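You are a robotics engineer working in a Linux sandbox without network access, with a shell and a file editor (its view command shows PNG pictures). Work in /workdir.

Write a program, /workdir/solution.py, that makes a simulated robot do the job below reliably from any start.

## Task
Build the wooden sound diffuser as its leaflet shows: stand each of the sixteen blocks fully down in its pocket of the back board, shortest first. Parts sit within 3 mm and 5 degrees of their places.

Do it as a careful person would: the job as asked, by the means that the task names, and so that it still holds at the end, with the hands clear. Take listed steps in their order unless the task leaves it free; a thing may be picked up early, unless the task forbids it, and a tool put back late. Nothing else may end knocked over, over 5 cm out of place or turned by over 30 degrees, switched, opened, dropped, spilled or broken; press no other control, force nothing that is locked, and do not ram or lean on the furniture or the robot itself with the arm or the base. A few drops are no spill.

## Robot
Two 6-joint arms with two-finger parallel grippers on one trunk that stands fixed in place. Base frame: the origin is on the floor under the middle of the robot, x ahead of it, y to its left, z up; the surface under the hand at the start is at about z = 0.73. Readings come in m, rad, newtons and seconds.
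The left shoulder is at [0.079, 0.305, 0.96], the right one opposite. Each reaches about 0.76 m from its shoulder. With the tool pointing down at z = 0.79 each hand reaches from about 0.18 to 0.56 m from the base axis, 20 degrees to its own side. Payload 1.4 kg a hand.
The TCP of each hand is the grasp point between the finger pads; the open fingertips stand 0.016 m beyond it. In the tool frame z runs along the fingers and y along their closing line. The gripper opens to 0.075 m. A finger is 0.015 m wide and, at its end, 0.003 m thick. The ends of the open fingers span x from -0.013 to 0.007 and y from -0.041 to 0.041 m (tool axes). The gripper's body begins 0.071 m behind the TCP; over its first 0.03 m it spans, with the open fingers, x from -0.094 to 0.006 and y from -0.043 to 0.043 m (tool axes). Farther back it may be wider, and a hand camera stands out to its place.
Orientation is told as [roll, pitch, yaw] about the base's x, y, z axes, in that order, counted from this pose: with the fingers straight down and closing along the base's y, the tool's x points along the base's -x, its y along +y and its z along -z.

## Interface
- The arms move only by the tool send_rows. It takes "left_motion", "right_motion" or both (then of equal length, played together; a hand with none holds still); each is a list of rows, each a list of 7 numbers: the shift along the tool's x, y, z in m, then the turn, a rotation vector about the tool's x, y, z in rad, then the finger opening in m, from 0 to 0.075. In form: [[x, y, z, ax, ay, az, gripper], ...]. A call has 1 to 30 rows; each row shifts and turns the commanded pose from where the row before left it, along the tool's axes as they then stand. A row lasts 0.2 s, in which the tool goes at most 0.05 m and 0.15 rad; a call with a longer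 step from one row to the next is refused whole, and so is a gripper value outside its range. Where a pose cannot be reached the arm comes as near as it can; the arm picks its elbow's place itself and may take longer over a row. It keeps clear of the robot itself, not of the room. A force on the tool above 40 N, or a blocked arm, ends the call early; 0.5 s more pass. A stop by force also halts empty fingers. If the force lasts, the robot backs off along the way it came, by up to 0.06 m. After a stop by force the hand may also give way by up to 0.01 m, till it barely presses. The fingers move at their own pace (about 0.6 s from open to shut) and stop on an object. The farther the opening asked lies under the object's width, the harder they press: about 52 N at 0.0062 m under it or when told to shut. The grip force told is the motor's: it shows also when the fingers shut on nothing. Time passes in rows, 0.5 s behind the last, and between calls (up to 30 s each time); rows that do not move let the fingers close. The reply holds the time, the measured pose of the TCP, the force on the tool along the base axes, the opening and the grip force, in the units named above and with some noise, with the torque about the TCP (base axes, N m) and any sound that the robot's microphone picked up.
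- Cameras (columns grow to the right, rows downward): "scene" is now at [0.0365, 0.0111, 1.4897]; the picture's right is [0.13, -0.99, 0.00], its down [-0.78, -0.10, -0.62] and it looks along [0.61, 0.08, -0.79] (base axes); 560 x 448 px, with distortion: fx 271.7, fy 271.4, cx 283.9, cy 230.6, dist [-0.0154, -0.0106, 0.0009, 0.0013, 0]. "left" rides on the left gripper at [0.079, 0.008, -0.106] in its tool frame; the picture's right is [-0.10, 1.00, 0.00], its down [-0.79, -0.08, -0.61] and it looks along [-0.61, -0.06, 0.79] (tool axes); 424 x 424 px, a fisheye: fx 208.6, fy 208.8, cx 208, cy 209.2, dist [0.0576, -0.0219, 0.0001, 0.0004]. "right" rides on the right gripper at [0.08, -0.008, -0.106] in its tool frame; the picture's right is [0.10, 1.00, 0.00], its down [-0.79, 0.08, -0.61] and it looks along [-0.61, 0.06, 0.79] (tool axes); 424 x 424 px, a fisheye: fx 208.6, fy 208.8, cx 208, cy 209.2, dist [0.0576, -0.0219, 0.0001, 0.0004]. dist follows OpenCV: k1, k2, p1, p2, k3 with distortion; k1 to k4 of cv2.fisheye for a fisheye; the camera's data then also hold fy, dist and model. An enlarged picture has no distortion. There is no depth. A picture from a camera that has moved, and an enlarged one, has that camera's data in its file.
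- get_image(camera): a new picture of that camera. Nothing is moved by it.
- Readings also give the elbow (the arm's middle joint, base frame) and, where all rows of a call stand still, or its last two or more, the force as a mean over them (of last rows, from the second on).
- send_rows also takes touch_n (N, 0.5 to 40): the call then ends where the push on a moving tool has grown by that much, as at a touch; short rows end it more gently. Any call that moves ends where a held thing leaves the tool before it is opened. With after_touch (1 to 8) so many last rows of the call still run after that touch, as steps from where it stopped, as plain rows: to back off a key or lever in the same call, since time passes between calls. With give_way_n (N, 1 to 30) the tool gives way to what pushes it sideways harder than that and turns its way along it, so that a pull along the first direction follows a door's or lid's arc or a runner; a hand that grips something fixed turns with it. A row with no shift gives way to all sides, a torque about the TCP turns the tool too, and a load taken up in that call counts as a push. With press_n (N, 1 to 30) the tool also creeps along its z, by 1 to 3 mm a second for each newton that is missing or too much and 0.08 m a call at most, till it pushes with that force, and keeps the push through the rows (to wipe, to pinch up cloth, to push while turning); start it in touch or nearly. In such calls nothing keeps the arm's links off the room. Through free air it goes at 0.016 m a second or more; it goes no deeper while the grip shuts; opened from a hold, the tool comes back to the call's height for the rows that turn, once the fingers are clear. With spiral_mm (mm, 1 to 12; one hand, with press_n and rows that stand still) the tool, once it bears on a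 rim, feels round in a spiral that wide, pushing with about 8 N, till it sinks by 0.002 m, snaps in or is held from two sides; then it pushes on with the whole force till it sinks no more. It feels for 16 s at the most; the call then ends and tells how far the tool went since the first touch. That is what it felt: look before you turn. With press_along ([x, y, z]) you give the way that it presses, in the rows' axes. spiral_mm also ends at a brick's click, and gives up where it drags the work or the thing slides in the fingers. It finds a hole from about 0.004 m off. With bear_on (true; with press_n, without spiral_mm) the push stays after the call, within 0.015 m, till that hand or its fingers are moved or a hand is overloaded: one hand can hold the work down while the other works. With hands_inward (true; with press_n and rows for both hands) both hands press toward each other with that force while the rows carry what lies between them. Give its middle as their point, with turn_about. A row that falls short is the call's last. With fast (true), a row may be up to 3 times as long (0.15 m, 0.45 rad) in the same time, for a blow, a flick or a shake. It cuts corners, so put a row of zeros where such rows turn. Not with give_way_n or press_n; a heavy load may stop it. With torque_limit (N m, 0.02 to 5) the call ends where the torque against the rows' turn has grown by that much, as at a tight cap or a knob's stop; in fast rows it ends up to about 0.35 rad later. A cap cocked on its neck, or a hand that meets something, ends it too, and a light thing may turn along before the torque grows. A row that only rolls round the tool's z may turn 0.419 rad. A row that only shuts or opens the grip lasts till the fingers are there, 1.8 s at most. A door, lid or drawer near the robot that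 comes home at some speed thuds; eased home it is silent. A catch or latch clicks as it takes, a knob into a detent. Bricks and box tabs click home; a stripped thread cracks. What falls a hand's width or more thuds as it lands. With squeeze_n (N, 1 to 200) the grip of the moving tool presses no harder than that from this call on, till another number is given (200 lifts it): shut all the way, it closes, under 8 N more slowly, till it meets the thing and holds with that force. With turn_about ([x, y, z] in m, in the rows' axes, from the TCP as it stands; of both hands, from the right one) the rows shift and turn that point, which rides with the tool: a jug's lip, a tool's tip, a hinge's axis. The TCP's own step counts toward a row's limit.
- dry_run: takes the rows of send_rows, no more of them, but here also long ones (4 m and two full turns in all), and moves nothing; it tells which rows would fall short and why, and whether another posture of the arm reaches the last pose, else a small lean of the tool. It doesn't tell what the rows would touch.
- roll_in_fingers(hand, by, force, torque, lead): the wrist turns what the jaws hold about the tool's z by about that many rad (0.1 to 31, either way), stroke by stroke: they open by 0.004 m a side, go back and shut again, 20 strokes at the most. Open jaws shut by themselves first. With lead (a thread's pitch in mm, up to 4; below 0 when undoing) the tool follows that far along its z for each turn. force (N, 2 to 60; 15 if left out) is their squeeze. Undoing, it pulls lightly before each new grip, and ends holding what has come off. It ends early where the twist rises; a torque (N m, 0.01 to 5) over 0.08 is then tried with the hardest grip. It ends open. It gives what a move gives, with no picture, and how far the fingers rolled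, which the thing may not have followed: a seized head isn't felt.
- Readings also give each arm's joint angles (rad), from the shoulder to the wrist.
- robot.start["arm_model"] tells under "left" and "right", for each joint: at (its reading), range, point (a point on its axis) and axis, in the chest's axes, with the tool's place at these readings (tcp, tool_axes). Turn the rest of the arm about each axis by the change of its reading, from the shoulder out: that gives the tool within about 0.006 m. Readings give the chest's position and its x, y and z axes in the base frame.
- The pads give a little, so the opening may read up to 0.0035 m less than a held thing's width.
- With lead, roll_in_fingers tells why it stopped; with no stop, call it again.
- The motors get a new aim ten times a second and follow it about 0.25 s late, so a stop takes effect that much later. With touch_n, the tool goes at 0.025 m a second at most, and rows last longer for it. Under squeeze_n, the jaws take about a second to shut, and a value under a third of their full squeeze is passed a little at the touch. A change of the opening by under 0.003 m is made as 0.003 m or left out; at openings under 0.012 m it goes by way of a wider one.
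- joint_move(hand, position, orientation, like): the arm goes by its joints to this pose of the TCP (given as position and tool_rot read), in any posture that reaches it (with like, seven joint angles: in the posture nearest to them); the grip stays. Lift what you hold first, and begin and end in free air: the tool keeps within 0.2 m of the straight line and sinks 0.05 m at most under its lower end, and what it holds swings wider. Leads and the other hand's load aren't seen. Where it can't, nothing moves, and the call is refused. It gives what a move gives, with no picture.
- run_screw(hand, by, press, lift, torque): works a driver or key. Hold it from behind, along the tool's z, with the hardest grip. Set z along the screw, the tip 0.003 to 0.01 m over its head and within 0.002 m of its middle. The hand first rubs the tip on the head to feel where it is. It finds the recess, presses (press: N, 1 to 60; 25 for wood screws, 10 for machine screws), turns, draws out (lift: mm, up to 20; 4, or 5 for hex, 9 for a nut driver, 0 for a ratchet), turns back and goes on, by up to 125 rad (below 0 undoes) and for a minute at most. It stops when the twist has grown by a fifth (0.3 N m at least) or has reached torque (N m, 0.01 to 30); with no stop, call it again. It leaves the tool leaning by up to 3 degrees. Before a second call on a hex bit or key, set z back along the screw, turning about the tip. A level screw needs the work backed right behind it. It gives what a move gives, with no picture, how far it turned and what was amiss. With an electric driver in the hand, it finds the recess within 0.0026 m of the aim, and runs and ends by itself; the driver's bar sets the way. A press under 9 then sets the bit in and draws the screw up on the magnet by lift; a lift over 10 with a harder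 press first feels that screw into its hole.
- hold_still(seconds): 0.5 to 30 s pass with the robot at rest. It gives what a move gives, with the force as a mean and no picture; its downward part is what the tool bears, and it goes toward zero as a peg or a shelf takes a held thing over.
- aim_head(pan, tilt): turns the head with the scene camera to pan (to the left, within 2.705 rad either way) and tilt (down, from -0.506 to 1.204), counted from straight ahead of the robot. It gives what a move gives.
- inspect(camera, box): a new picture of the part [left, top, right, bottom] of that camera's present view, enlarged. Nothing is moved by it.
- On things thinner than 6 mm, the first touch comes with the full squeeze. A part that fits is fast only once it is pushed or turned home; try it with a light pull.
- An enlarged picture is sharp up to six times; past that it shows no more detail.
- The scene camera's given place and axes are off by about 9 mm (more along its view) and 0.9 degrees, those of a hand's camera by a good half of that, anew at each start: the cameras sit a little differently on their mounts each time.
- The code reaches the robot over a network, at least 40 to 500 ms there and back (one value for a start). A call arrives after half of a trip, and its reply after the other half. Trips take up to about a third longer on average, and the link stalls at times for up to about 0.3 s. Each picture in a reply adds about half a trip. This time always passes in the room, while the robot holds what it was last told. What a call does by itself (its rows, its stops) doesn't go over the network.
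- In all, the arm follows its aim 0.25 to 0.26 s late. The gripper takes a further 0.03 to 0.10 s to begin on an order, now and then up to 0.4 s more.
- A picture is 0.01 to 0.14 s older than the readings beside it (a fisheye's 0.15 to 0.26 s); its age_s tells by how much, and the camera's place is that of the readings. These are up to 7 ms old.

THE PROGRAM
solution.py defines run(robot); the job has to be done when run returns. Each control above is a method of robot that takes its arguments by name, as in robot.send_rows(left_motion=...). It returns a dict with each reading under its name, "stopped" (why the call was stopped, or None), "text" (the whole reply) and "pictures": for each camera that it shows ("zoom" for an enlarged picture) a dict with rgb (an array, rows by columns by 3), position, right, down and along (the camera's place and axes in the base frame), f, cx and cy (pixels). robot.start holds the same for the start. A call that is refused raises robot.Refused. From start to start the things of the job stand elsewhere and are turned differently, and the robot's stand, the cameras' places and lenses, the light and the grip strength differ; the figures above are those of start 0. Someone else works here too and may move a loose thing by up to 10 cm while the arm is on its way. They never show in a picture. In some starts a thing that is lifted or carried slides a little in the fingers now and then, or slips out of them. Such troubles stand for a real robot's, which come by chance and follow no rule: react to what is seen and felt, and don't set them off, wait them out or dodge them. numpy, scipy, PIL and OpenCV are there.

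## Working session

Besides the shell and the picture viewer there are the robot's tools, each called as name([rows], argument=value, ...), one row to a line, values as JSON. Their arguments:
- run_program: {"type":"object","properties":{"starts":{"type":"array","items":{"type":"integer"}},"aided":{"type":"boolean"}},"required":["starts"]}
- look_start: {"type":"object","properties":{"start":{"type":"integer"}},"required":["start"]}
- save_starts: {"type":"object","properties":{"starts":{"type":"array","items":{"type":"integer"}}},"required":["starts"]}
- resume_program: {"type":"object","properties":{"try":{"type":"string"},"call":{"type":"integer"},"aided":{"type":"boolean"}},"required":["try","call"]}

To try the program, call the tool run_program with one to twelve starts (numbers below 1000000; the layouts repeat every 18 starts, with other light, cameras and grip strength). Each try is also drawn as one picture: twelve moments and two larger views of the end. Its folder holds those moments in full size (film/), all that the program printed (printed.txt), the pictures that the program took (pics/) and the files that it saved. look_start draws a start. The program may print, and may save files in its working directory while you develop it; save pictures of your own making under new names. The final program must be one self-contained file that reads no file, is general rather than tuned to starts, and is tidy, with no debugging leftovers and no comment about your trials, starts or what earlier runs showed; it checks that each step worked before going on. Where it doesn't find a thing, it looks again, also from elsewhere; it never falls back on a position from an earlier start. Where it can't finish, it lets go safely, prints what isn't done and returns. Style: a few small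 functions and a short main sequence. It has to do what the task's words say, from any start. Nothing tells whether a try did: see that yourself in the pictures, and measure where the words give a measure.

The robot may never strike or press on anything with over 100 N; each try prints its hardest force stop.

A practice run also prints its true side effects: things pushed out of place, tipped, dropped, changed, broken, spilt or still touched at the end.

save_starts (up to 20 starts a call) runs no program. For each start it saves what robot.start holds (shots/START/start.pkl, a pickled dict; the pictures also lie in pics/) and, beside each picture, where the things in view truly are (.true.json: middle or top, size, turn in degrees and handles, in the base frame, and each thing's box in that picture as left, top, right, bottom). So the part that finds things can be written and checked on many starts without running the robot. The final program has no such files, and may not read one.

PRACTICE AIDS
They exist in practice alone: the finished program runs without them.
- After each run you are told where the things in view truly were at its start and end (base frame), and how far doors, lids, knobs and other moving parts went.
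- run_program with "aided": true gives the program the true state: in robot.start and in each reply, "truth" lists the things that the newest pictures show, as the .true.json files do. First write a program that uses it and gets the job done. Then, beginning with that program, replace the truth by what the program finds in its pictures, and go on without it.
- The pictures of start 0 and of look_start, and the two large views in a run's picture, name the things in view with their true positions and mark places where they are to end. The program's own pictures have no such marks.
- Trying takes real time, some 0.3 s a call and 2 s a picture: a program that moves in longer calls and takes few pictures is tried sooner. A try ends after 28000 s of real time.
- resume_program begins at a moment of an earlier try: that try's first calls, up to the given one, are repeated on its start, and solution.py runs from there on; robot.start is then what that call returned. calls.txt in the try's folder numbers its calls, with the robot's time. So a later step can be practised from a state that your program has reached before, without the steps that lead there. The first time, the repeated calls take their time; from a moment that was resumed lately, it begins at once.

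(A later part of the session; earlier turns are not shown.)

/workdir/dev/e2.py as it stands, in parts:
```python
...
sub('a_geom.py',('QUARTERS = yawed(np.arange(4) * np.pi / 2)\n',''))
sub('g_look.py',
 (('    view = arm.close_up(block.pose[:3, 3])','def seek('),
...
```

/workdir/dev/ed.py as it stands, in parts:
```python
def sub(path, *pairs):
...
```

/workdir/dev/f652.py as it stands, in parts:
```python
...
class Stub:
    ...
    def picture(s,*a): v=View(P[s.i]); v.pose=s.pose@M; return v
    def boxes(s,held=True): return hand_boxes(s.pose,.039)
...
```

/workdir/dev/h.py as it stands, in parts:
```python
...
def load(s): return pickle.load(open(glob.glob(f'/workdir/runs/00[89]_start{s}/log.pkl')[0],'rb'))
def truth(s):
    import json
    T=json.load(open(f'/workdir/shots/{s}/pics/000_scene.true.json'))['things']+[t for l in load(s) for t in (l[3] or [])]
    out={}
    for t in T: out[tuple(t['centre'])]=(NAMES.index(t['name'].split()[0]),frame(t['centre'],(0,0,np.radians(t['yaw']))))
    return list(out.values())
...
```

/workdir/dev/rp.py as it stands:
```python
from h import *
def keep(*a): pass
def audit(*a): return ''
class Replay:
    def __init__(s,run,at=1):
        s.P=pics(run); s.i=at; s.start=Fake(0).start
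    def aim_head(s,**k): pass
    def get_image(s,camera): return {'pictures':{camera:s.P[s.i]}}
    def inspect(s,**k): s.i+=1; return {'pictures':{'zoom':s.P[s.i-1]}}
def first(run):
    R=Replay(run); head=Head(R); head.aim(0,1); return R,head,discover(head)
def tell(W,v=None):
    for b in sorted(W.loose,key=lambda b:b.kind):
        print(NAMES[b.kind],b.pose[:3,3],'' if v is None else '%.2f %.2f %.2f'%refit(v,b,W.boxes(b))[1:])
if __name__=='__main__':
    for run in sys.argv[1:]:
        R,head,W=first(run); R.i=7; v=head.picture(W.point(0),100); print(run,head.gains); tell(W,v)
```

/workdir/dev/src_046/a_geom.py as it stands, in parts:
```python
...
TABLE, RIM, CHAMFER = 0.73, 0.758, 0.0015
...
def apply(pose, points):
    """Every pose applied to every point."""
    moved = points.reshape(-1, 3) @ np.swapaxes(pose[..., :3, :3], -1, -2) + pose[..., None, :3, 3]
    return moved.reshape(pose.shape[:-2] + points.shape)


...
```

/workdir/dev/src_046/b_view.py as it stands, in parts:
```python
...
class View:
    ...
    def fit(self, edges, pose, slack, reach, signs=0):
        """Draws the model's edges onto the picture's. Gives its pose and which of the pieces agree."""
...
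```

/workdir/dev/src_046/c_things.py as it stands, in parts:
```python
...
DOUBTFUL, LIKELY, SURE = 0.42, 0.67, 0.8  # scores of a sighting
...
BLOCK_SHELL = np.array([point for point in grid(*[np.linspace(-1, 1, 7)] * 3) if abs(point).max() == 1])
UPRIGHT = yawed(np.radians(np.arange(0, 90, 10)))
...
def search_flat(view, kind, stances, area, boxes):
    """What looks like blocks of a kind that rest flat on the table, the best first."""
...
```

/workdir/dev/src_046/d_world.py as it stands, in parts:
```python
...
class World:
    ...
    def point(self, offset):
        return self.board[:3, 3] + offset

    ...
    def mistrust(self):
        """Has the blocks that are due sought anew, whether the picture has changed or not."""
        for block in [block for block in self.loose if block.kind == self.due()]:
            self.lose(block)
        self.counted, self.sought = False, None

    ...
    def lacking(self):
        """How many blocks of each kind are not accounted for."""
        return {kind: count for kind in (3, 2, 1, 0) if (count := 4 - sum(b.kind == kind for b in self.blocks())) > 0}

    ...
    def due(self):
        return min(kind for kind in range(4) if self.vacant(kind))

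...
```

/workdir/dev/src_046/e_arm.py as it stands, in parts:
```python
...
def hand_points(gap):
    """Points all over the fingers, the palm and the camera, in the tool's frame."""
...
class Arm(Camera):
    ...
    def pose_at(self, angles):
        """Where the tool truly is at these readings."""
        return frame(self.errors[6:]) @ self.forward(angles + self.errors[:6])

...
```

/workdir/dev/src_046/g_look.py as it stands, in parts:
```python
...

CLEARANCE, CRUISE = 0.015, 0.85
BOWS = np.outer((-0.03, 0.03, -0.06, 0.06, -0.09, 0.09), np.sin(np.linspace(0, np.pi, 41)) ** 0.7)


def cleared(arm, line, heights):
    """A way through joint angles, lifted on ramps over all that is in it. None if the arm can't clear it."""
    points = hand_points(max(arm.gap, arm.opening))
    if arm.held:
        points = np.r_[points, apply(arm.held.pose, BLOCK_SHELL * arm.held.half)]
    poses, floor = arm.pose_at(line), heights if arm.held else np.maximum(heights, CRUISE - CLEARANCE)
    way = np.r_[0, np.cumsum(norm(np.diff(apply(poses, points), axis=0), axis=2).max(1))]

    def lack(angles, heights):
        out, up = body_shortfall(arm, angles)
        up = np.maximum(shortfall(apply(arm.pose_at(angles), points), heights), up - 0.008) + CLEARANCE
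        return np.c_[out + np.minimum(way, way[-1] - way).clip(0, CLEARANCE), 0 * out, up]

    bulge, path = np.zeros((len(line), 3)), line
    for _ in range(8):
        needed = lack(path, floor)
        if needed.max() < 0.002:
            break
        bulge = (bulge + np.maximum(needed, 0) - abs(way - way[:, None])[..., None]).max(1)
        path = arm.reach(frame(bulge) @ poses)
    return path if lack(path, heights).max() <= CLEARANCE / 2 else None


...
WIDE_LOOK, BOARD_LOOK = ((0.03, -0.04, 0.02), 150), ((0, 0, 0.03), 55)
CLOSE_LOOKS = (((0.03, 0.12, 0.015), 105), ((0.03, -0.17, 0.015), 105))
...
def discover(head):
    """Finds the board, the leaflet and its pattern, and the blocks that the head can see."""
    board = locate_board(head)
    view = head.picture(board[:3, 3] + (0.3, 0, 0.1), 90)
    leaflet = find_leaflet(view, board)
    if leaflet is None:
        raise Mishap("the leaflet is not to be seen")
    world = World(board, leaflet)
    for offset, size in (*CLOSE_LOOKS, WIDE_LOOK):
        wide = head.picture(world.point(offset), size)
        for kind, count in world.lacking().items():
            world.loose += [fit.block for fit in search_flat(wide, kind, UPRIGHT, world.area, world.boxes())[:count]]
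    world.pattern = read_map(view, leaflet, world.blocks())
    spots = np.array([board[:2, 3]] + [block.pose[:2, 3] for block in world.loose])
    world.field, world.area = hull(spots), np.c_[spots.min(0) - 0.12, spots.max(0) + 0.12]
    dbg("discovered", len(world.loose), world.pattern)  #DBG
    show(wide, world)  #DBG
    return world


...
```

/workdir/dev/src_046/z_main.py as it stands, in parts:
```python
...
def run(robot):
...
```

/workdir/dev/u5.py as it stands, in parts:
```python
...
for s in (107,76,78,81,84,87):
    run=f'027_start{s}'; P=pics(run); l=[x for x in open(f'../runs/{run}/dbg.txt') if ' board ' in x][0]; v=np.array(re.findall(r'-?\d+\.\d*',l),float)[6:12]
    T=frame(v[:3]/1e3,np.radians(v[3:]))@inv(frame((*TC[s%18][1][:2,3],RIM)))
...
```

```bash
cd /workdir; cat src/e_arm.py; cat src/a_geom.py
```

```text
# ---------------------------------------------------------------- the arms

LINKS = np.array([(0, 0, 0), (0.02, 0, 0), (0, 0, 0.264), (0.245, 0, 0.06), (0, 0, -0.074), (0, 0, 0)])
AXES = np.eye(3)[[2, 1, 1, 1, 0, 2]]
TOOL = frame((-0.044, 0, -0.1663)) @ DOWN
LIMITS = np.array([(-1.7, -1.53, -0.95, -3.1, -1.53, -2.05), (1.7, 2.05, 1.48, -0.035, 1.53, 2.05)])
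FRICTION = np.array((0.008, 0.017, 0.014, 0.010, 0.009, 0.010))
WRIST_LEAD = np.array((0, 0, 0, 0.55, 0.55, 0.55))
APPROACH, SHOULDER = np.array((0, 0, 0, -1, 1, 1)), np.eye(6)[1]
FINGER = np.array([(0.016, -0.009, 0.003), (0.002, -0.018, 0.005), (-0.016, -0.033, 0.010),
                   (-0.030, -0.053, 0.018), (-0.045, -0.080, 0.032), (-0.070, -0.097, 0.036)])  # z, back, thickness
FINGER_LINES = np.array([[(6, 0, 15.5), (-4.5, 0, 15.5)], [(-4.5, 0, 15.5), (-16, 0, 3.5)],
                         [(-16, 0, 3.5), (-23, 0, -6)], [(7, 6.3, -7), (7, 2.6, 13.5)],
                         [(7, 11, -21), (7, 6.3, -7)]]) / 1000
PALM = Box(frame((-0.044, 0, -0.085)), np.array((0.052, 0.045, 0.025)))


def pointing(point, yaw, lean):
    """A tool pose that points down, leaning forward by so many degrees."""
    return frame(point, (0, 0, np.radians(yaw))) @ frame(turn=(0, -np.radians(lean), 0)) @ DOWN


@functools.lru_cache(64)
def hand_points(gap):
    """Points all over the fingers, the palm and the camera, in the tool's frame."""
    z = np.r_[np.arange(0.016, -0.03, -0.005), np.arange(-0.034, -0.071, -0.009)]
    back, thick = (np.interp(-z, -FINGER[:, 0], FINGER[:, i]) for i in (1, 2))
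    fingers = [np.c_[0.0075 + share * (back - 0.0075), side * (gap / 2 + face * thick), z]
               for side, face, share in grid((-1, 1), (0, 1), np.linspace(0, 1, 5))]
    palm = apply(PALM.pose, grid(np.linspace(-1, 1, 6), np.linspace(-1, 1, 5), (-1, 1)) * PALM.half)
    camera = grid(np.linspace(0.072, 0.106, 3), np.linspace(-0.024, 0.024, 4), (-0.109, -0.141))
    stalk = grid((0.02, 0.037, 0.055), (-0.015, 0.015), [-0.12])
    return np.concatenate([*fingers, palm, camera, stalk])


def hand_boxes(pose, gap):
    """Boxes that hold the fingers and the palm: what hides the table from the hand's camera."""
    boxes = [Box(frame(((back + 0.008) / 2, side * (gap + thick) / 2, (front + z) / 2)),
                 np.array((0.008 - back, thick + 0.001, front - z)) / 2)
             for (front, _, _), (z, back, thick) in zip(FINGER, FINGER[1:]) for side in (-1, 1)]
    return [Box(pose @ box.pose, box.half) for box in boxes + [PALM]]


class Arm(Camera):
    """One arm. Its joints' offsets are learnt from pictures and their friction from readings."""

    def __init__(self, robot, name):
        super().__init__(robot, name)
        self.side = 1 if name == "left" else -1
        self.root = np.array((0.06, 0.3 * self.side, 0.96))
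        self.home = pointing((0.27, 0.45, 1.0), 20, 0) if name == "left" else pointing((0.25, -0.52, 1.0), -30, 0)
        self.errors, self.doubt = np.zeros(9), np.diag(np.r_[[0.025] * 6, [0.015] * 3] ** 2)
        self.bias, self.friction = np.zeros(6), FRICTION
        self.read(robot.start)
        self.aims, self.adrift, self.opening, self.held = self.angles, False, 0.075, None
        self.mount = inv(self.pose) @ View(self.lens).pose
        self.source, self.failures = None, []  # where the held block was; tool poses at which something went wrong

    def forward(self, angles):
        pose = frame(self.root)
        for i in range(6):
            pose = pose @ frame(LINKS[i], np.multiply.outer(angles[..., i], AXES[i]))
        return pose @ TOOL

    def inverse(self, poses, least_elbow=-np.pi):
        wrist = poses @ inv(TOOL)
        x, y, z = np.moveaxis(wrist[..., :3, 3] - self.root, -1, 0)
        swing = np.arctan2(y, x)
        turn = yawed(-swing) @ wrist
        pitch = np.arctan2(turn[..., 0, 2], turn[..., 2, 2])
        out, up = np.hypot(x, y) - 0.02 + 0.074 * np.sin(pitch), z + 0.074 * np.cos(pitch)
        upper, fore = norm(LINKS[2]), norm(LINKS[3])
        kink = np.arctan2(LINKS[3, 0], LINKS[3, 2])
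        bend = np.arccos(np.clip((out ** 2 + up ** 2 - upper ** 2 - fore ** 2) / (2 * upper * fore), -1, 1))
        bend = np.maximum(bend, least_elbow + kink)
        shoulder = np.arctan2(out, up) - np.arctan2(fore * np.sin(bend), upper + fore * np.cos(bend))
        elbow = bend - kink
        return np.stack([swing, shoulder, elbow, pitch - shoulder - elbow,
                         -np.arcsin(turn[..., 1, 2].clip(-1, 1)), np.arctan2(turn[..., 1, 0], turn[..., 1, 1])], -1)

    def pose_at(self, angles):
        """Where the tool truly is at these readings."""
        return frame(self.errors[6:]) @ self.forward(angles + self.errors[:6])

    def angles_for(self, poses, least_elbow=-np.pi):
        return self.inverse(frame(-self.errors[6:]) @ poses, least_elbow + self.errors[2]) - self.errors[:6]

    @property
    def pose(self):
        return self.pose_at(self.angles)

    @property
    def eye(self):
        return self.pose @ self.mount

    def rates(self, point):
        """How a point that rides with the tool shifts and turns as each joint turns."""
        moves = self.pose_at(self.angles + 1e-5 * np.eye(6)) @ inv(self.pose)
        return np.array([np.r_[apply(move, point) - point, twist(move)[3:]] for move in moves]).T / 1e-5

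    def learn(self, pose):
        """Takes in where a picture has shown the tool to be."""
        self.doubt += np.diag(np.r_[[0.004] * 6, [0.0005] * 3] ** 2)
        for _ in range(2):
            rates = np.c_[self.rates(self.pose[:3, 3]), np.eye(6, 3)]
            miss = np.r_[(pose - self.pose)[:3, 3], twist(pose @ inv(self.pose))[3:]]
            noise = np.diag(np.repeat((1e-4, 5e-4), 3) ** 2)
            gain = self.doubt @ rates.T @ inv(rates @ self.doubt @ rates.T + noise)
            self.errors += gain @ miss
        self.doubt -= gain @ rates @ self.doubt

    def read(self, reply):
        turn = Rotation.from_euler("xyz", reply[self.name + "_tool_rot"]).as_rotvec()
        self.angles = self.inverse(frame(reply[self.name + "_position"], turn) @ DOWN)
        self.gap, self.joints = reply[self.name + "_finger_gap"], reply[self.name + "_joint angles"]
        _T[0], self.reply = reply["time"], reply  #DBG

    def rows(self, aims):
        """Rows that take the commanded pose through these joint angles."""
        rows, start = [], self.forward(self.aims)
        for goal in self.forward(np.array(aims)):
            step = twist(inv(start) @ goal)
            for left in range(int(max(norm(step[:3]) / 0.049, norm(step[3:]) / 0.148)) + 1, 0, -1):
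                step = twist(inv(start) @ goal) / left
                start = start @ frame(step[:3], step[3:])
                rows.append([*map(float, step), float(self.opening)])
        return rows

    def send(self, aims):
        rows, self.aims = self.rows(aims), aims[-1]
        dropped = spill(self, rows)  #DBG
        for first in range(0, len(rows), 30):
            reply = self.robot.send_rows(**{self.name + "_motion": rows[first:first + 30]})
            self.read(reply)
            if "short" in reply["text"]: dbg("SHORT", [l for l in reply["text"].splitlines() if "short" in l][0][:200])  #DBG
            self.adrift |= "out of reach" in reply["text"]
            if reply["stopped"]:
                self.halt(reply["stopped"])
        if dropped: raise Mishap("test drop")  #DBG

    def halt(self, reason):
        self.aims = self.angles + self.bias
        self.reset()
        raise Mishap(reason)

    def reset(self):
        """Makes the commanded pose known again: it shifts where a call ends early or falls short."""
        self.adrift, pose = False, self.forward(self.aims)
        turn = Rotation.from_matrix((pose @ DOWN)[:3, :3]).as_euler("xyz")
        before = self.pose  #DBG
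        try:
            self.read(self.robot.joint_move(hand=self.name, position=pose[:3, 3].tolist(), orientation=turn.tolist(),
                                            like=[float(angle) for angle in self.joints]))
        except self.robot.Refused:  # the hand is too near the robot's body
            self.drive([self.reach(frame((0.015, 0, 0.005)) @ self.pose)], 2)
            raise
        dbg("RESET", deg(twist(inv(before) @ self.pose)).round(1))  #DBG

    def drive(self, path, rest):
        """Goes through joint angles, a row for each, leading each joint by what its friction holds it back."""
        moves = np.diff([self.angles, *path], axis=0)
        senses = np.sign(moves) * (abs(moves) > 1e-4)
        aims = path + self.bias + self.friction * senses + WRIST_LEAD * np.r_[moves[1:], np.zeros((1, 6))]
        self.send([*aims] + [aims[-1]] * rest)
        if VERBOSE: dbg("drive", self.name, len(aims), "err mm", (self.pose - self.pose_at(path[-1]))[:3, 3] * 1e3, "mrad", (self.angles - path[-1]) * 1e3, "sense", senses[-1], "lag", (aims[-1] - self.angles) * 1e3)  #DBG
        return senses[-1], path[-1] - self.angles

    def follow(self, corners, speed, rest=2):
        """Goes through these joint angles at an even speed."""
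        corners = np.array([self.angles, *corners])
        poses = self.forward(corners)
        steps = np.array([twist(step) for step in inv(poses[:-1]) @ poses[1:]])
        way = np.r_[0, np.cumsum(np.maximum(norm(steps[:, :3], axis=1), 0.3 * norm(steps[:, 3:], axis=1)) + 1e-9)]
        marks = np.r_[min(way[-1] / 9, 0.001), np.linspace(0, way[-1], int(way[-1] / (0.2 * speed)) + 2)[1:]]
        senses, miss = self.drive(np.array([np.interp(marks, way, joint) for joint in corners.T]).T, rest)
        if rest and abs(miss).max() > 0.04: dbg("MISS", miss)  #DBG
        if rest and abs(miss).max() > 0.12:
            self.halt("the arm does not get where it was sent")
        if rest and abs(miss).max() < 0.025:
            lesson = 0.2 * miss.clip(-0.006, 0.006) * abs(senses)
            self.bias += lesson
            self.friction = np.clip(self.friction + senses * lesson, FRICTION / 2, FRICTION * 1.7)

    def holds(self):
        return bool(self.held) and WIDTH - 0.003 < self.gap < 2 * abs(self.held.pose[1, :3]) @ self.held.half + 0.002

    def reach(self, poses):
        return np.clip(self.angles_for(poses, LIMITS[0, 2] + 0.02), LIMITS[0] + 0.02, LIMITS[1] - 0.02)

    def slide(self, pose, speed, rest=2):
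        """Goes to a pose along a straight line."""
        start, shares = self.pose, np.linspace(0, 1, 7)[1:, None]
        step = twist(inv(start) @ pose) * shares
        self.follow(self.reach(start @ frame(step[:, :3], step[:, 3:])), speed, rest)

    def trim(self, miss, within):
        """Clears a miss in x, y and yaw by the wrist alone. Joints stick, so each try backs off and comes again."""
        aims = self.angles + self.bias
        aims += (self.aims - aims) * (0.5, 1, 0.5, 0, 0, 0) + self.friction * APPROACH
        stroke = APPROACH * (2 * FRICTION + 0.013)
        for attempt in range(8):
            error, point = miss()
            if VERBOSE: dbg("trim miss", error * 1e3)  #DBG
            if norm(error * (1, 1, 0.03)) < within * (1 + attempt / 5):
                break
            turns = np.linalg.solve(self.rates(point)[[0, 1, 5], 3:], error).clip(-0.06, 0.06)
            aims[3:] += turns * (1 if attempt < 2 else 0.7)
            self.send([aims + share * stroke for share in (-1, -1, -1, 0.45, -0.3, -0.3, -0.3)])
        dbg("trim", attempt, miss()[0] * 1e3)  #DBG
        if norm(miss()[0] * (1, 1, 0.03)) > 0.006:
            self.halt("the hand can't be lined up")

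    def grip(self, opening):
        self.opening = opening
        self.drive([self.angles], 4)

    def boxes(self, held=True):
        """The hand and what it holds."""
        load = [Box(self.pose @ self.held.pose, self.held.half + 0.002)] if self.held and held else []
        return hand_boxes(self.pose, self.gap) + load
"""Builds the skyline diffuser: sixteen blocks, shortest first, into the pockets that the leaflet shows."""
import contextlib
import copy
import functools
import itertools
from collections import namedtuple

import cv2
import numpy as np
from numpy.linalg import inv, norm
from scipy.optimize import linear_sum_assignment
from scipy.spatial.transform import Rotation

NAMES = ("pale", "orange", "teal", "dark")
HEIGHTS = (0.03, 0.05, 0.07, 0.09)
WIDTH, PITCH, POCKET, BOARD_HALF, POCKET_DEPTH = 0.04, 0.045, 0.041, 0.104, 0.0125
TABLE, RIM, CHAMFER = 0.73, 0.758, 0.0015


class Mishap(Exception):
    """A step has not worked; the table has to be looked at anew."""


# ---------------------------------------------------------------- geometry

def frame(shift=(0, 0, 0), turn=(0, 0, 0)):
    """Poses (4 x 4, broadcast) from shifts and rotation vectors."""
    shift, turn = np.broadcast_arrays(np.array(shift, float), np.array(turn, float))
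    pose = np.tile(np.eye(4), shift.shape[:-1] + (1, 1))
    pose[..., :3, :3] = Rotation.from_rotvec(turn.reshape(-1, 3).copy()).as_matrix().reshape(shift.shape + (3,))
    pose[..., :3, 3] = shift
    return pose


def twist(pose):
    return np.r_[pose[:3, 3], Rotation.from_matrix(pose[:3, :3]).as_rotvec()]


def apply(pose, points):
    """Every pose applied to every point."""
    moved = points.reshape(-1, 3) @ np.swapaxes(pose[..., :3, :3], -1, -2) + pose[..., None, :3, 3]
    return moved.reshape(pose.shape[:-2] + points.shape)


def grid(*axes):
    return np.stack(np.meshgrid(*axes, indexing="ij"), -1).reshape(-1, len(axes))


def yawed(angles):
    return frame(turn=np.multiply.outer(angles, (0, 0, 1)))


def square(centre, half):
    corners = np.array([(-1, -1, 0), (1, -1, 0), (1, 1, 0), (-1, 1, 0)]) * half + centre
    return np.stack([corners, np.roll(corners, -1, 0)], 1)


def pieces(edges, count):
    """Cuts each edge into short pieces."""
    t = ((np.arange(count)[:, None] + (0.15, 0.85)) / count)[..., None]
    return (edges[:, None, None, 0] * (1 - t) + edges[:, None, None, 1] * t).reshape(-1, 2, 3)


def raised(poses, rise):
    return frame(np.multiply.outer(rise, (0, 0, 1))) @ poses


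Box = namedtuple("Box", "pose half")
CORNERS = grid((-1, 1), (-1, 1), (-1, 1))
CUBE_EDGES = np.array([(a, b) for a, b in itertools.combinations(CORNERS, 2) if (a != b).sum() == 1])
DOWN = frame(turn=(0, np.pi, 0))
POCKETS = grid(np.linspace(1.5, -1.5, 4) * PITCH, np.linspace(1.5, -1.5, 4) * PITCH, [0])
RIM_EDGES = np.concatenate([pieces(square(centre, POCKET / 2), 3) for centre in POCKETS]
                           + [pieces(square(0, BOARD_HALF), 12)])
RIM_SIGNS = np.r_[np.ones(192), np.zeros(48)]
PLATE_EDGE, PLATE_TOP, PLATE_UNDERSIDE = 0.162, 0.86, 0.79
ROBOT_PLATE = Box(frame((PLATE_EDGE - 0.195, 0, PLATE_TOP - 0.035)), np.array((0.2, 0.4, 0.037)))
CELL, MAP_CORNER, MAP_SHAPE = 0.002, np.array((0.1, -0.6)), (400, 520)


def grown(boxes, margin):
    return [Box(box.pose, box.half + margin) for box in boxes]


def inside(points, box):
    return (abs(apply(inv(box.pose), points)) < box.half).all(-1)


def disc(radius):
    return cv2.getStructuringElement(cv2.MORPH_ELLIPSE, (2 * int(radius) + 1,) * 2)


def cell_of(points):
    """The cells of a height map that lie under these points."""
    cells = np.clip(np.rint((points[..., :2] - MAP_CORNER) / CELL).astype(np.int32), 0, np.int32(MAP_SHAPE) - 1)
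    return cells[..., 0], cells[..., 1]


def rule_out(cells, pose, radius):
    cv2.circle(cells, tuple(map(int, cell_of(pose[:3, 3])[::-1])), int(radius / CELL), 0, -1)


def stamp(heights, boxes):
    """Raises a height map to the tops of these boxes."""
    for box in boxes:
        for axis in np.nonzero(abs(box.pose[2, :3]) > 0.05)[0]:
            spans = [np.linspace(-half, half, int(1600 * half) + 2) for half in box.half]
            spans[axis] = [np.sign(box.pose[2, axis]) * box.half[axis]]
            points = apply(box.pose, grid(*spans))
            np.maximum.at(heights, cell_of(points), points[:, 2])
    return heights


def shortfall(points, heights):
    """How far each set of points would have to rise to lie above a height map."""
    return (heights[cell_of(points)] - points[..., 2]).max(-1)
```

```bash
cd /workdir/dev; cat > e1.py <<'EOF'
from ed import sub
sub('g_look.py', ('''    for offset, size in (*CLOSE_LOOKS, WIDE_LOOK):
        wide = head.picture(world.point(offset), size)
        for kind, count in world.lacking().items():
            world.loose += [fit.block for fit in search_flat(wide, kind, UPRIGHT, world.area, world.boxes())[:count]]
''','''    views = [head.picture(world.point(offset), size) for offset, size in (*CLOSE_LOOKS, WIDE_LOOK)]
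    for least, wide in itertools.product((SURE, LIKELY), views):
        for kind, count in world.lacking().items():
            fits = search_flat(wide, kind, UPRIGHT, world.area, world.boxes())
            world.loose += [fit.block for fit in fits[:count] if fit.score > least]
'''))
EOF
python e1.py; cat > rp2.py <<'EOF'
from rp import *
import re,json
# replay the first look and compare with the true starting places
def true_start(run):
    s=int(run.split('start')[1]); 
    import os
    for f in glob.glob(f'/workdir/runs/{run}/*.txt')+glob.glob(f'/workdir/runs/{run}/*.json'): print(f)
true_start('047_start640')
EOF
python rp2.py; time python rp.py 047_start640
```

```text
/workdir/runs/047_start640/calls.txt
/workdir/runs/047_start640/printed.txt
047_start640 [0.743 0.723 0.653]
pale [ 0.579 -0.167  0.745] 0.85 1.00 0.85
pale [ 0.516 -0.198  0.745] 0.85 1.00 0.85
pale [0.339 0.207 0.745] 0.74 1.00 0.74
pale [ 0.598 -0.049  0.745] 0.82 1.00 0.82
orange [0.428 0.139 0.755] 0.90 0.88 0.90
orange [ 0.422 -0.185  0.755] 0.90 1.00 0.90
orange [ 0.283 -0.302  0.755] 0.90 1.00 0.90
orange [ 0.552 -0.263  0.755] 0.87 0.88 0.87
teal [ 0.284 -0.197  0.765] 0.87 1.00 0.87
teal [0.604 0.217 0.765] 0.85 0.72 0.85
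teal [ 0.391 -0.317  0.765] 0.87 1.00 0.87
teal [0.585 0.097 0.765] 0.84 1.00 0.84
dark [0.424 0.218 0.775] 0.87 1.00 0.87
dark [0.53  0.196 0.775] 0.87 1.00 0.87
dark [ 0.463 -0.296  0.775] 0.90 1.00 0.90
dark [0.502 0.128 0.775] 0.79 1.00 0.79
real	0m13.086s
user	0m17.899s
sys	0m0.932s
```

```bash
cd /workdir/dev; sed -i 's/for least, wide in itertools.product((SURE, LIKELY), views):/for least, picture in itertools.product((SURE, LIKELY), views):/; s/fits = search_flat(wide, kind, UPRIGHT, world.area, world.boxes())/fits = search_flat(picture, kind, UPRIGHT, world.area, world.boxes())/; s/    show(wide, world)  #DBG/    show(picture, world)  #DBG/' ../src/g_look.py; nproc; cat > rp2.py <<'EOF'
from rp import *
for run in sys.argv[1:]:
    try: R,head,W=first(run)
    except Mishap as e: print(run,'MISHAP',e); continue
    s=int(run.split('start')[1])%18; T=truth(s)
    # align by the board
    TC=pickle.load(open('/workdir/dev/truecam.pkl','rb')); B=TC[s][1].copy(); B[2,3]=RIM
    M=B@inv(W.board); errs=[]
    for b in W.loose:
        p=(M@b.pose)[:3,3]; errs.append(min(norm((p-P[:3,3])[:2]) for k,P in T if k==b.kind)*1e3)
    print(run,len(W.loose),W.lacking(),np.sort(errs)[-3:].round(1),flush=True)
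EOF
R=$(cd ../runs; ls -d 037_* 038_* 040_* 041_* 046_* 047_*); A=$(echo "$R" | head -36); B=$(echo "$R" | tail -n +37); export OMP_NUM_THREADS=1; (timeout 570 python rp2.py $A > o1.txt 2>&1 &  timeout 570 python rp2.py $B > o2.txt 2>&1; wait); cat o1.txt o2.txt
```

```text
2
037_start468 16 {} [3.4 3.5 3.9]
037_start471 16 {} [4.2 4.5 4.5]
037_start472 14 {1: 2} [3.  3.1 3.1]
037_start473 16 {} [3.7 3.7 4.2]
037_start474 16 {} [3.4 3.4 3.8]
037_start475 16 {} [3.8 4.5 4.6]
037_start476 16 {} [4.  4.3 4.5]
037_start478 16 {} [3.5 3.5 3.6]
037_start479 16 {} [3.5 3.8 4.6]
037_start481 16 {} [3.6 3.7 4. ]
037_start482 16 {} [3.4 3.5 3.6]
037_start484 16 {} [4.1 4.8 4.9]
038_start487 16 {} [3.7 3.8 3.9]
038_start488 16 {} [3.6 3.7 4. ]
038_start489 16 {} [3.9 4.  4.5]
038_start490 14 {1: 2} [3.  3.  3.1]
038_start492 16 {} [3.6 3.7 3.8]
038_start495 16 {} [3.8 3.9 4.2]
038_start498 16 {} [3.4 3.6 3.8]
038_start499 16 {} [3.1 3.8 3.8]
038_start501 15 {1: 1} [3.  3.2 3.8]
038_start502 16 {} [4.1 4.2 5.1]
038_start503 15 {0: 1} [3.  3.1 3.5]
038_start521 15 {0: 1} [3.  3.2 3.3]
040_start540 16 {} [3.5 3.5 4. ]
040_start541 16 {} [3.5 3.6 3.6]
040_start542 16 {} [3.5 3.5 3.8]
040_start543 16 {} [3.8 4.2 4.3]
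040_start544 14 {1: 2} [3.1 3.2 3.2]
040_start545 16 {} [3.9 4.1 4.3]
040_start546 16 {} [3.6 3.7 3.7]
040_start547 16 {} [3.7 4.5 4.7]
040_start548 16 {} [4.  4.1 4.6]
040_start549 16 {} [3.8 3.8 4.1]
040_start550 16 {} [3.8 3.8 3.8]
040_start551 16 {} [4.  4.  4.2]
041_start552 16 {} [3.4 3.8 4. ]
041_start553 16 {} [3.4 3.7 3.8]
041_start554 16 {} [3.5 3.6 3.7]
041_start555 15 {1: 1} [3.1 3.3 4. ]
041_start556 16 {} [4.1 4.5 5. ]
041_start557 15 {0: 1} [3.  3.1 3.2]
041_start561 16 {} [3.9 3.9 4.4]
041_start575 15 {0: 1} [3.  3.  3.1]
041_start579 16 {} [4.  4.4 4.4]
041_start590 16 {} [3.3 3.6 3.6]
041_start597 16 {} [4.5 4.8 5. ]
041_start611 15 {0: 1} [2.9 2.9 3.3]
046_start630 16 {} [3.3 3.4 4.1]
046_start631 16 {} [3.3 3.4 3.6]
046_start632 16 {} [3.5 3.6 3.7]
046_start633 16 {} [4.  4.2 4.3]
046_start634 14 {1: 2} [3.1 3.2 3.3]
046_start635 16 {} [3.5 3.5 3.9]
046_start636 16 {} [3.3 3.5 3.6]
046_start637 16 {} [3.6 4.4 4.9]
046_start638 16 {} [3.9 4.3 4.4]
046_start643 16 {} [3.6 3.9 4. ]
046_start645 15 {1: 1} [2.9 3.1 3.7]
046_start647 15 {0: 1} [3.  3.  3.1]
047_start639 16 {} [3.7 3.7 3.8]
047_start640 16 {} [3.5 3.7 3.7]
047_start641 16 {} [3.8 4.  4.6]
047_start642 16 {} [3.5 4.  4.1]
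047_start644 16 {} [3.4 3.5 3.6]
047_start646 16 {} [4.2 4.4 4.9]
047_start652 14 {1: 2} [3.  3.2 3.2]
047_start661 16 {} [3.4 4.  4.1]
047_start663 15 {1: 1} [3.1 3.5 3.8]
047_start665 15 {0: 1} [2.9 3.1 3.2]
047_start668 16 {} [3.5 3.7 4. ]
047_start671 16 {} [3.7 3.9 4.4]
```

```bash
cd /workdir; grep -h "SLID" runs/*/dbg.txt 2>/dev/null | wc -l; grep -H "SLID" runs/*/dbg.txt 2>/dev/null | sed 's/runs\///; s/\/dbg.txt//' | cut -c1-150 | tail -70
```

```text
167
031_start121:1051 p208 held kept 0.69 [ 0.8 -0.8  0. ] slid 0.94 [ 0.1 -1.2  2.3] SLID
031_start123:674 p126 held kept 0.87 [-0.2 -0.2 -0.1] slid 1.00 [-0.1  0.  -1.6] SLID
031_start123:996 p183 held kept 0.73 [-0.  0.  0.] slid 1.00 [ 0.2 -0.6  1.8] SLID
031_start125:313 p57 held kept 0.56 [0.9 0.2 0.1] slid 0.94 [ 4.3 -5.3 -0.1] SLID
031_start125:536 p92 held kept 0.91 [ 0.9 -1.4  0.1] slid 1.00 [-0.3 -1.4  3.1] SLID
031_start130:206 p56 held kept 0.86 [-0.  0. -0.] slid 1.00 [ 0.8 -0.4 -1.5] SLID
031_start130:252 p64 held kept 0.55 [-0.5 -1.2 -0. ] slid 0.91 [-1.8  0.5 -2.5] SLID
031_start143:216 p70 held kept 0.80 [ 0.3 -0.5  0. ] slid 1.00 [ 1.7 -0.3 -2.3] SLID
031_start143:319 p91 held kept 0.60 [ 0.2 -1.8  0.1] slid 1.00 [-0.4 -2.4  1.3] SLID
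031_start143:603 p152 held kept 0.60 [ 0.6 -0.2 -0.1] slid 1.00 [-0.8  0.8 -2.1] SLID
031_start148:504 p107 held kept 0.55 [-0.1  0.6 -0. ] slid 1.00 [-0.6  4.1 -0.4] SLID
031_start148:611 p126 held kept 0.60 [ 0.4  0.1 -0.1] slid 1.00 [-1.3  1.5 -2.4] SLID
031_start148:893 p184 held kept 0.68 [-0.7 -0.4 -0. ] slid 1.00 [ 0.4  3.2 -1.8] SLID
031_start166:332 p76 held kept 0.00 [-0.2 -0.3 -0. ] slid 1.00 [ 4.8 12.3 12.3] SLID
031_start166:339 p78 held kept 0.50 [ 0.   0.2 -0. ] slid 1.00 [  1.5   6.1 -11.4] SLID
033_start171:237 p60 held kept 0.91 [-0.   0.   0.2] slid 1.00 [-0.9  1.1  0.6] SLID
033_start171:916 p211 held kept 0.71 [ 0.2  1.5 -0. ] slid 1.00 [ 0.9  2.5 -1.5] SLID
033_start171:992 p226 held kept 0.71 [-0.2 -0.7  0. ] slid 1.00 [ 0.5 -2.9 -2.1] SLID
033_start175:133 p38 held kept 0.50 [-1.1 -0.4 -0. ] slid 1.00 [-3.   3.9 -3.3] SLID
033_start176:252 p60 held kept 0.73 [-0.1  0.1  0. ] slid 1.00 [-1.2  2.2 -1.5] SLID
033_start176:442 p98 held kept 0.73 [-0.3  0.  -0.1] slid 1.00 [-0.2 -0.5 -1.5] SLID
033_start177:1047 p199 held kept 0.75 [-0.2  1.   0.1] slid 0.96 [-0.2  0.5  3.5] SLID
033_start179:369 p137 held kept 0.64 [ 0.3 -0.2 -0.1] slid 1.00 [ 0.5  0.2 -1.9] SLID
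033_start181:419 p95 held kept 0.58 [-0.3 -0.8 -0.1] slid 0.92 [-2.8  1.6  0.4] SLID
033_start181:801 p175 held kept 0.71 [-1.1 -1.1 -0.1] slid 1.00 [-1.8 -1.5  0.2] SLID
033_start183:150 p43 held kept 0.91 [ 0.1 -0.7  0.1] slid 1.00 [ 0.2  1.2 -2.7] SLID
033_start183:191 p51 held kept 0.58 [ 0.8 -0.3 -0. ] slid 1.00 [ 0.8 -0.9  0.8] SLID
033_start184:272 p75 held kept 0.50 [-1.5 -1.4 -0.1] slid 0.95 [-3.3  0.8 -2.3] SLID
033_start187:1231 p225 held kept 0.58 [-0.6  0.3  0.1] slid 1.00 [-1.1  0.9  1.9] SLID
033_start202:631 p133 held kept 0.42 [-0.6  0.2 -0. ] slid 1.00 [-2.9 -0.7  1.1] SLID
033_start220:218 p54 held kept 0.59 [-1.5 -0.3  0. ] slid 0.95 [-1.2 -0.3  1.8] SLID
033_start220:524 p107 held kept 0.70 [-0.6 -0.  -0.1] slid 1.00 [-2.   0.9  1.2] SLID
033_start220:662 p132 held kept 0.23 [1.  0.1 0. ] slid 0.77 [-11.2   6.8  -8.7] SLID
033_start220:672 p134 held kept 0.52 [ 0.4 -0.3 -0. ] slid 0.96 [  4.4 -13.    8.6] SLID
035_start400:355 p67 held kept 0.68 [-1.8 -1.4 -0.1] slid 1.00 [-2.6  0.3 -2.5] SLID
035_start400:705 p133 held kept 0.68 [0.  0.7 0. ] slid 0.95 [ 0.8  1.1 -0.6] SLID
035_start402:147 p43 held kept 0.86 [-0.   0.4 -0.1] slid 1.00 [ 0.5  0.6 -1.9] SLID
035_start402:381 p93 held kept 0.70 [1.2 0.2 0. ] slid 1.00 [ 1.   3.6 -1.5] SLID
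035_start402:514 p123 held kept 0.65 [-0.1 -0.5  0.1] slid 1.00 [-0.8 -1.3  1.7] SLID
035_start402:561 p133 held kept 0.60 [0.7 0.5 0. ] slid 1.00 [ 1.1  2.9 -1.4] SLID
035_start402:602 p143 held kept 0.70 [ 0.1 -0.1  0. ] slid 1.00 [ 1.  -1.8 -0.7] SLID
035_start402:652 p153 held kept 0.73 [-0.5 -0.2  0.1] slid 1.00 [-0.7  0.2  0.8] SLID
035_start405:650 p146 held kept 0.69 [-0.6 -1.3  0. ] slid 1.00 [-1.8 -2.3  0.9] SLID
035_start405:794 p176 held kept 0.64 [-0.5 -1.4  0. ] slid 0.93 [-0.1 -3.2 -2.3] SLID
035_start405:814 p181 held kept 0.64 [ 0.4 -0.2  0. ] slid 1.00 [-0.6 -0.8  3.9] SLID
035_start408:236 p60 held kept 0.68 [ 0.2  0.1 -0. ] slid 1.00 [ 0.5  1.7 -2.3] SLID
035_start408:405 p97 held kept 0.41 [-0.8  0.4 -0. ] slid 0.95 [-3.1 16.9  0.5] SLID
035_start408:500 p119 held kept 0.50 [0.5 1.1 0. ] slid 1.00 [ 0.3  5.8 -5.2] SLID
035_start408:642 p146 held kept 0.80 [ 0.2 -0.3  0.1] slid 1.00 [ 0.8 -1.9 -1.8] SLID
035_start408:883 p195 held kept 0.50 [-0.9  0.6 -0. ] slid 1.00 [-0.6  5.8 -2. ] SLID
035_start408:1094 p238 held kept 0.73 [-1.  -1.4 -0.1] slid 1.00 [-0.7 -2.2 -1.2] SLID
035_start408:1123 p242 held kept 0.40 [0.6 1.3 0. ] slid 1.00 [ 2.   4.8 -1.8] SLID
035_start413:537 p121 held kept 0.60 [-0.6 -0.   0. ] slid 1.00 [-0.2  2.6 -1.3] SLID
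035_start415:85 p30 held kept 0.68 [ 0.2 -0.2 -0. ] slid 0.95 [-0.8  2.  -1.5] SLID
035_start415:190 p48 held kept 0.41 [-1.3  0.3 -0. ] slid 0.91 [-2.1 -5.2  2.4] SLID
035_start415:530 p115 held kept 0.56 [ 0.5 -0.7 -0.1] slid 1.00 [-2.4 -1.6  5.7] SLID
035_start416:443 p114 held kept 0.75 [ 0.1 -0.6 -0.1] slid 1.00 [ 0.4 -1.8 -1.7] SLID
035_start416:823 p193 held kept 0.71 [-0.2 -0.5  0.1] slid 1.00 [-1.1  0.1  3.4] SLID
035_start431:589 p141 held kept 0.64 [-0.2 -0.2  0. ] slid 1.00 [ 1.2  3.2 -3.1] SLID
035_start449:656 p155 held kept 0.59 [0.6 0.2 0. ] slid 1.00 [ 1.2  2.  -4.1] SLID
035_start467:137 p41 held kept 0.50 [ 0.2 -0.3  0. ] slid 1.00 [ 1.4  3.5 -0.5] SLID
035_start467:211 p53 held kept 0.50 [0.2 0.4 0. ] slid 1.00 [ 2.8  3.1 -1.5] SLID
035_start467:256 p65 held kept 0.64 [ 0.5 -0.4  0. ] slid 1.00 [ 1.1 -1.8  1.4] SLID
039_start467:209 p53 held kept 0.73 [ 0.1 -0.3  0. ] slid 1.00 [ 0.4 -1.2  1.1] SLID
039_start467:805 p160 held kept 0.53 [ 0.1 -0.5 -0. ] slid 1.00 [1.8 2.1 0.1] SLID
039_start488:512 p115 held kept 0.60 [ 0.2 -0.5 -0.1] slid 1.00 [-0.6 -0.1 -2. ] SLID
039_start521:244 p71 held kept 0.68 [ 0.1 -1.4  0.1] slid 0.95 [-0.6 -1.7  1.3] SLID
039_start521:663 p163 held kept 0.68 [0.1 0.2 0. ] slid 1.00 [ 0.4 -2.7  0.2] SLID
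039_start521:846 p201 held kept 0.73 [-1.  -2.6 -0.1] slid 1.00 [-0.8 -3.3 -0.8] SLID
042_start575:777 p170 held kept 0.45 [1.  0.4 0. ] slid 0.95 [ 0.8  6.2 -2. ] SLID
```

```bash
cd /workdir; cat dev/dsum; cat dev/dsum_out.txt | tail -30; sed -n 1,200p dev/drop.py | head -120
```

```text
#!/bin/bash
# dsum NAME... : one drop-model run per patch file, each into its own output
export OMP_NUM_THREADS=1
for p in "$@"; do PATCH=$p.py python drop.py $(seq 0 17) > drop_$p.txt 2>&1
awk -v p=$p '$1~/^[0-9]+$/{k++;n+=$2;t+=$3;a+=$4;b+=$5;c+=$6} END{print p,k,"layouts; moves",n,"time",t/k,"floor",a/k,"clutter",b/k,"plate",c/k}' drop_$p.txt; done
pv1 18 layouts; moves 313 time 61.5556 floor 2.58333 clutter 0.15 plate 0.161111
pv5 18 layouts; moves 313 time 63.1667 floor 2.13889 clutter 0.161111 plate 0.0833333
pv2 18 layouts; moves 313 time 61.8333 floor 1.62222 clutter 0.122222 plate 0.111111
pv25 18 layouts; moves 313 time 66 floor 1.68889 clutter 0.0833333 plate 0.133333
pv4 18 layouts; moves 313 time 61.2222 floor 1.88333 clutter 0.127778 plate 0.105556
pv6 18 layouts; moves 313 time 61.7222 floor 1.80556 clutter 0.111111 plate 0.0777778
from hf import *
import mujoco,os
if os.environ.get('PATCH'): exec(open(os.environ['PATCH']).read())
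class Sim(Arm):
    def reset(s): pass
    def follow(s,corners,speed,rest=2): s.log+=[s.angles,*np.array(corners)]; s.angles=np.array(corners)[-1]
def q(P): x=Rotation.from_matrix(P[:3,:3]).as_quat(); return np.r_[x[3],x[:3]]
def S(v): return ' '.join('%.5f'%x for x in v)
def model(W,block):
    b=W.board[:3,3]; g=lambda B,n='': f'<geom {n} type="box" pos="{S(B.pose[:3,3])}" quat="{S(q(B.pose))}" size="{S(B.half)}"/>'
    x=g(Box(frame((b[0]-.185+.4,b[1]+.3-.7,TABLE-.1)),np.array((.4,.7,.1))))+g(W.slab)+g(W.leaflet)+g(ROBOT_PLATE)+''.join(g(s) for s in W.seated.values())
    hi=(W.ground-W.bare)>.02; G=np.where(hi,W.ground,0); n=0
    for i in range(0,400,8):
        for j in range(0,520,8):
            if hi[i:i+8,j:j+8].mean()>.5:
                z=np.median(G[i:i+8,j:j+8][hi[i:i+8,j:j+8]]); c=MAP_CORNER+CELL*np.array((i+4,j+4))
                if -.45<c[1]-b[1]<-.25 and abs(c[0]-b[0])<.25: x+=g(Box(frame((*c,(z+TABLE)/2)),np.array((.008,.008,(z-TABLE)/2))),f'name="c{n}"'); n+=1
    for B in [block]+W.loose: x+=f'<body pos="{S(B.pose[:3,3])}" quat="{S(q(B.pose))}"><freejoint/><geom type="box" size="{S(B.half-.0005)}" density="500"/></body>'
    m=mujoco.MjModel.from_xml_string(f'<mujoco><option timestep="0.001"/><default><geom friction="{os.environ.get("MU",0.5)}" solref="{os.environ.get("SR","0.006 0.6")}"/></default><worldbody>{x}</worldbody></mujoco>')
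    return m,np.array([m.geom(i).name.startswith('c') for i in range(m.ngeom)])
rng=np.random.default_rng(0)
def drops(W,block,poses,n=40):
    steps=np.array([twist(s) for s in inv(poses[:-1])@poses[1:]]); t=np.r_[0,np.cumsum(np.maximum(norm(steps[:,:3],axis=1),.3*norm(steps[:,3:],axis=1))+1e-9)]/.1
    m,clutter=model(W,block); d=mujoco.MjData(m); out=[]
    for at in (np.arange(n)+.5)/n*t[-1]:
        i=np.searchsorted(t,at)-1; P=poses[i]@frame(*np.split(steps[i]*(at-t[i])/(t[i+1]-t[i]),2)); v=(poses[i+1]-poses[i])[:3,3]/(t[i+1]-t[i])
        mujoco.mj_resetData(m,d); P=P@frame(rng.normal(0,.002,3),rng.normal(0,.06,3)); d.qpos[:7]=np.r_[P[:3,3],q(P)]; d.qvel[:6]=np.r_[v+rng.normal(0,.03,3),rng.normal(0,1.5,3)]; hit=vmax=0
        for k in range(60):
            mujoco.mj_step(m,d,20); vmax=max(vmax,norm(d.qvel[:2])); hit|=bool(d.ncon and clutter[d.contact.geom].any())
            Z=d.qpos.reshape(-1,7)
            if Z[:,2].min()<.68 or k>12 and abs(d.qvel).max()<.02: break
        if vmax<1.2: out.append((Z[:,2].min()<.72,hit,Z[0,0]<.175 and Z[0,2]>.72))
    return t[-1],np.mean(out or [(0,0,0)],0)
if __name__=='__main__':
  for s in map(int,sys.argv[1:]):
    W,_=true_world(s); arms=[Sim(Fake(s),n) for n in ('left','right')]; out=[]; rel=0; R=[]
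    if 'init' in globals(): init(W)
    for a in arms: a.log=[]; a.angles=a.reach(a.home)
    while W.loose:
        m=next_move(arms,W,rel<4); a=m.arm; a.opening=a.gap=.056
        travel(a,W,backed(m.block.pose@m.grasp,.05))
        W.forget(m.block); a.held=m.block._replace(pose=inv(m.grasp)); a.angles=a.reach(backed(m.block.pose@m.grasp,.03)); a.opening=0; a.gap=.039; a.log=[]
        travel(a,W,raised(m.goal@m.grasp,.0345 if m.pocket is not None else .02))
        T,r=drops(W,m.block,a.pose_at(np.array(a.log))@a.held.pose); R.append((T,*r))
        if r.sum()>.1: out.append('%s%s(%.2f,%.2f):%d/%d/%d'%('potd'[m.block.kind],'*'*(m.pocket is None),*(m.block.pose-W.board)[:2,3],*(r*100)))
        a.held=None; a.angles=a.reach(backed(m.goal@m.grasp,.04)); a.opening=a.gap=.056
        if m.pocket is None: rel+=1; W.loose.append(m.block._replace(pose=m.goal))
        else: rel=0; W.seated[m.pocket]=W.seat(m.pocket)
        park(arms,W)
    R=np.array(R); print(s,len(R),'%.0f'%R[:,0].sum(),*('%.1f'%x for x in 100*R[:,0]@R[:,1:]/R[:,0].sum()),' '.join(out),flush=True)
```

```bash
cd /workdir/dev; cat > e2.py <<'EOF'
from ed import sub
sub('d_world.py', ('''        """Has the blocks that are due sought anew, whether the picture has changed or not."""
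        for block in [block for block in self.loose if block.kind == self.due()]:
''','''        """Has the due blocks sought anew, and the others too if one of them might be a missing one, misread."""
        missing = self.due() in self.lacking()
        for block in [block for block in self.loose if missing or block.kind == self.due()]:
'''))
sub('g_look.py', ('CLEARANCE, CRUISE = 0.015, 0.85\n','CLEARANCE, CRUISE = 0.015, 0.85\nSLIDE = 0.011  # more room above standing things, as a held block may slide down in the fingers\n'),
('''    points = hand_points(max(arm.gap, arm.opening))
    if arm.held:
        points = np.r_[points, apply(arm.held.pose, BLOCK_SHELL * arm.held.half)]
    poses, floor = arm.pose_at(line), heights if arm.held else np.maximum(heights, CRUISE - CLEARANCE)
''','''    points, floor = hand_points(max(arm.gap, arm.opening)), np.maximum(heights, CRUISE - CLEARANCE)
    if arm.held:
        points = np.r_[points, apply(arm.held.pose, BLOCK_SHELL * arm.held.half)]
        floor = heights + SLIDE * (heights > RIM + 0.01)
    poses = arm.pose_at(line)
'''))
EOF
python e2.py; ./c1all c8.py
```

```text
0 . . . . . . . . . . . . . . . . . 6s
1 . . . . . . . . . . . . . . . . . 5s
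2 . . . . . . . . . . . . . . . . 4s
3 call-40:22 calr-40:25 . . . . . . . . . . . . . . . . . . . 9s
4 . . . . . . . . . . . . . . . . . . 10s
5 . . . . . . . . . . . . . . . . 4s
6 . . . . . . . . . . . . . . . . . . 8s
7 . . . . . . . . . . . . . . . . . 6s
8 . . . . . . . . . . . . . . . . . . 7s
9 call-40:50 . . . . . . . . . . . . . . . . . . 16s
10 . . . . . . . . . . . . . . . . 4s
11 . . . . . . . . . . . . . . . . . 5s
12 . . . . . . . . . . . . . . . . 4s
13 . . . . . . . . . . . . . . . . . . . . . . 20s
14 . . . . . . . . . . . . . . . . . . 6s
15 . . . . . . . . . . . . . . . . 5s
16 call-40:50 . . . . . . . . . . . . . . . . . 5s
17 . . . . . . . . . . . . . . . . . 8s
```

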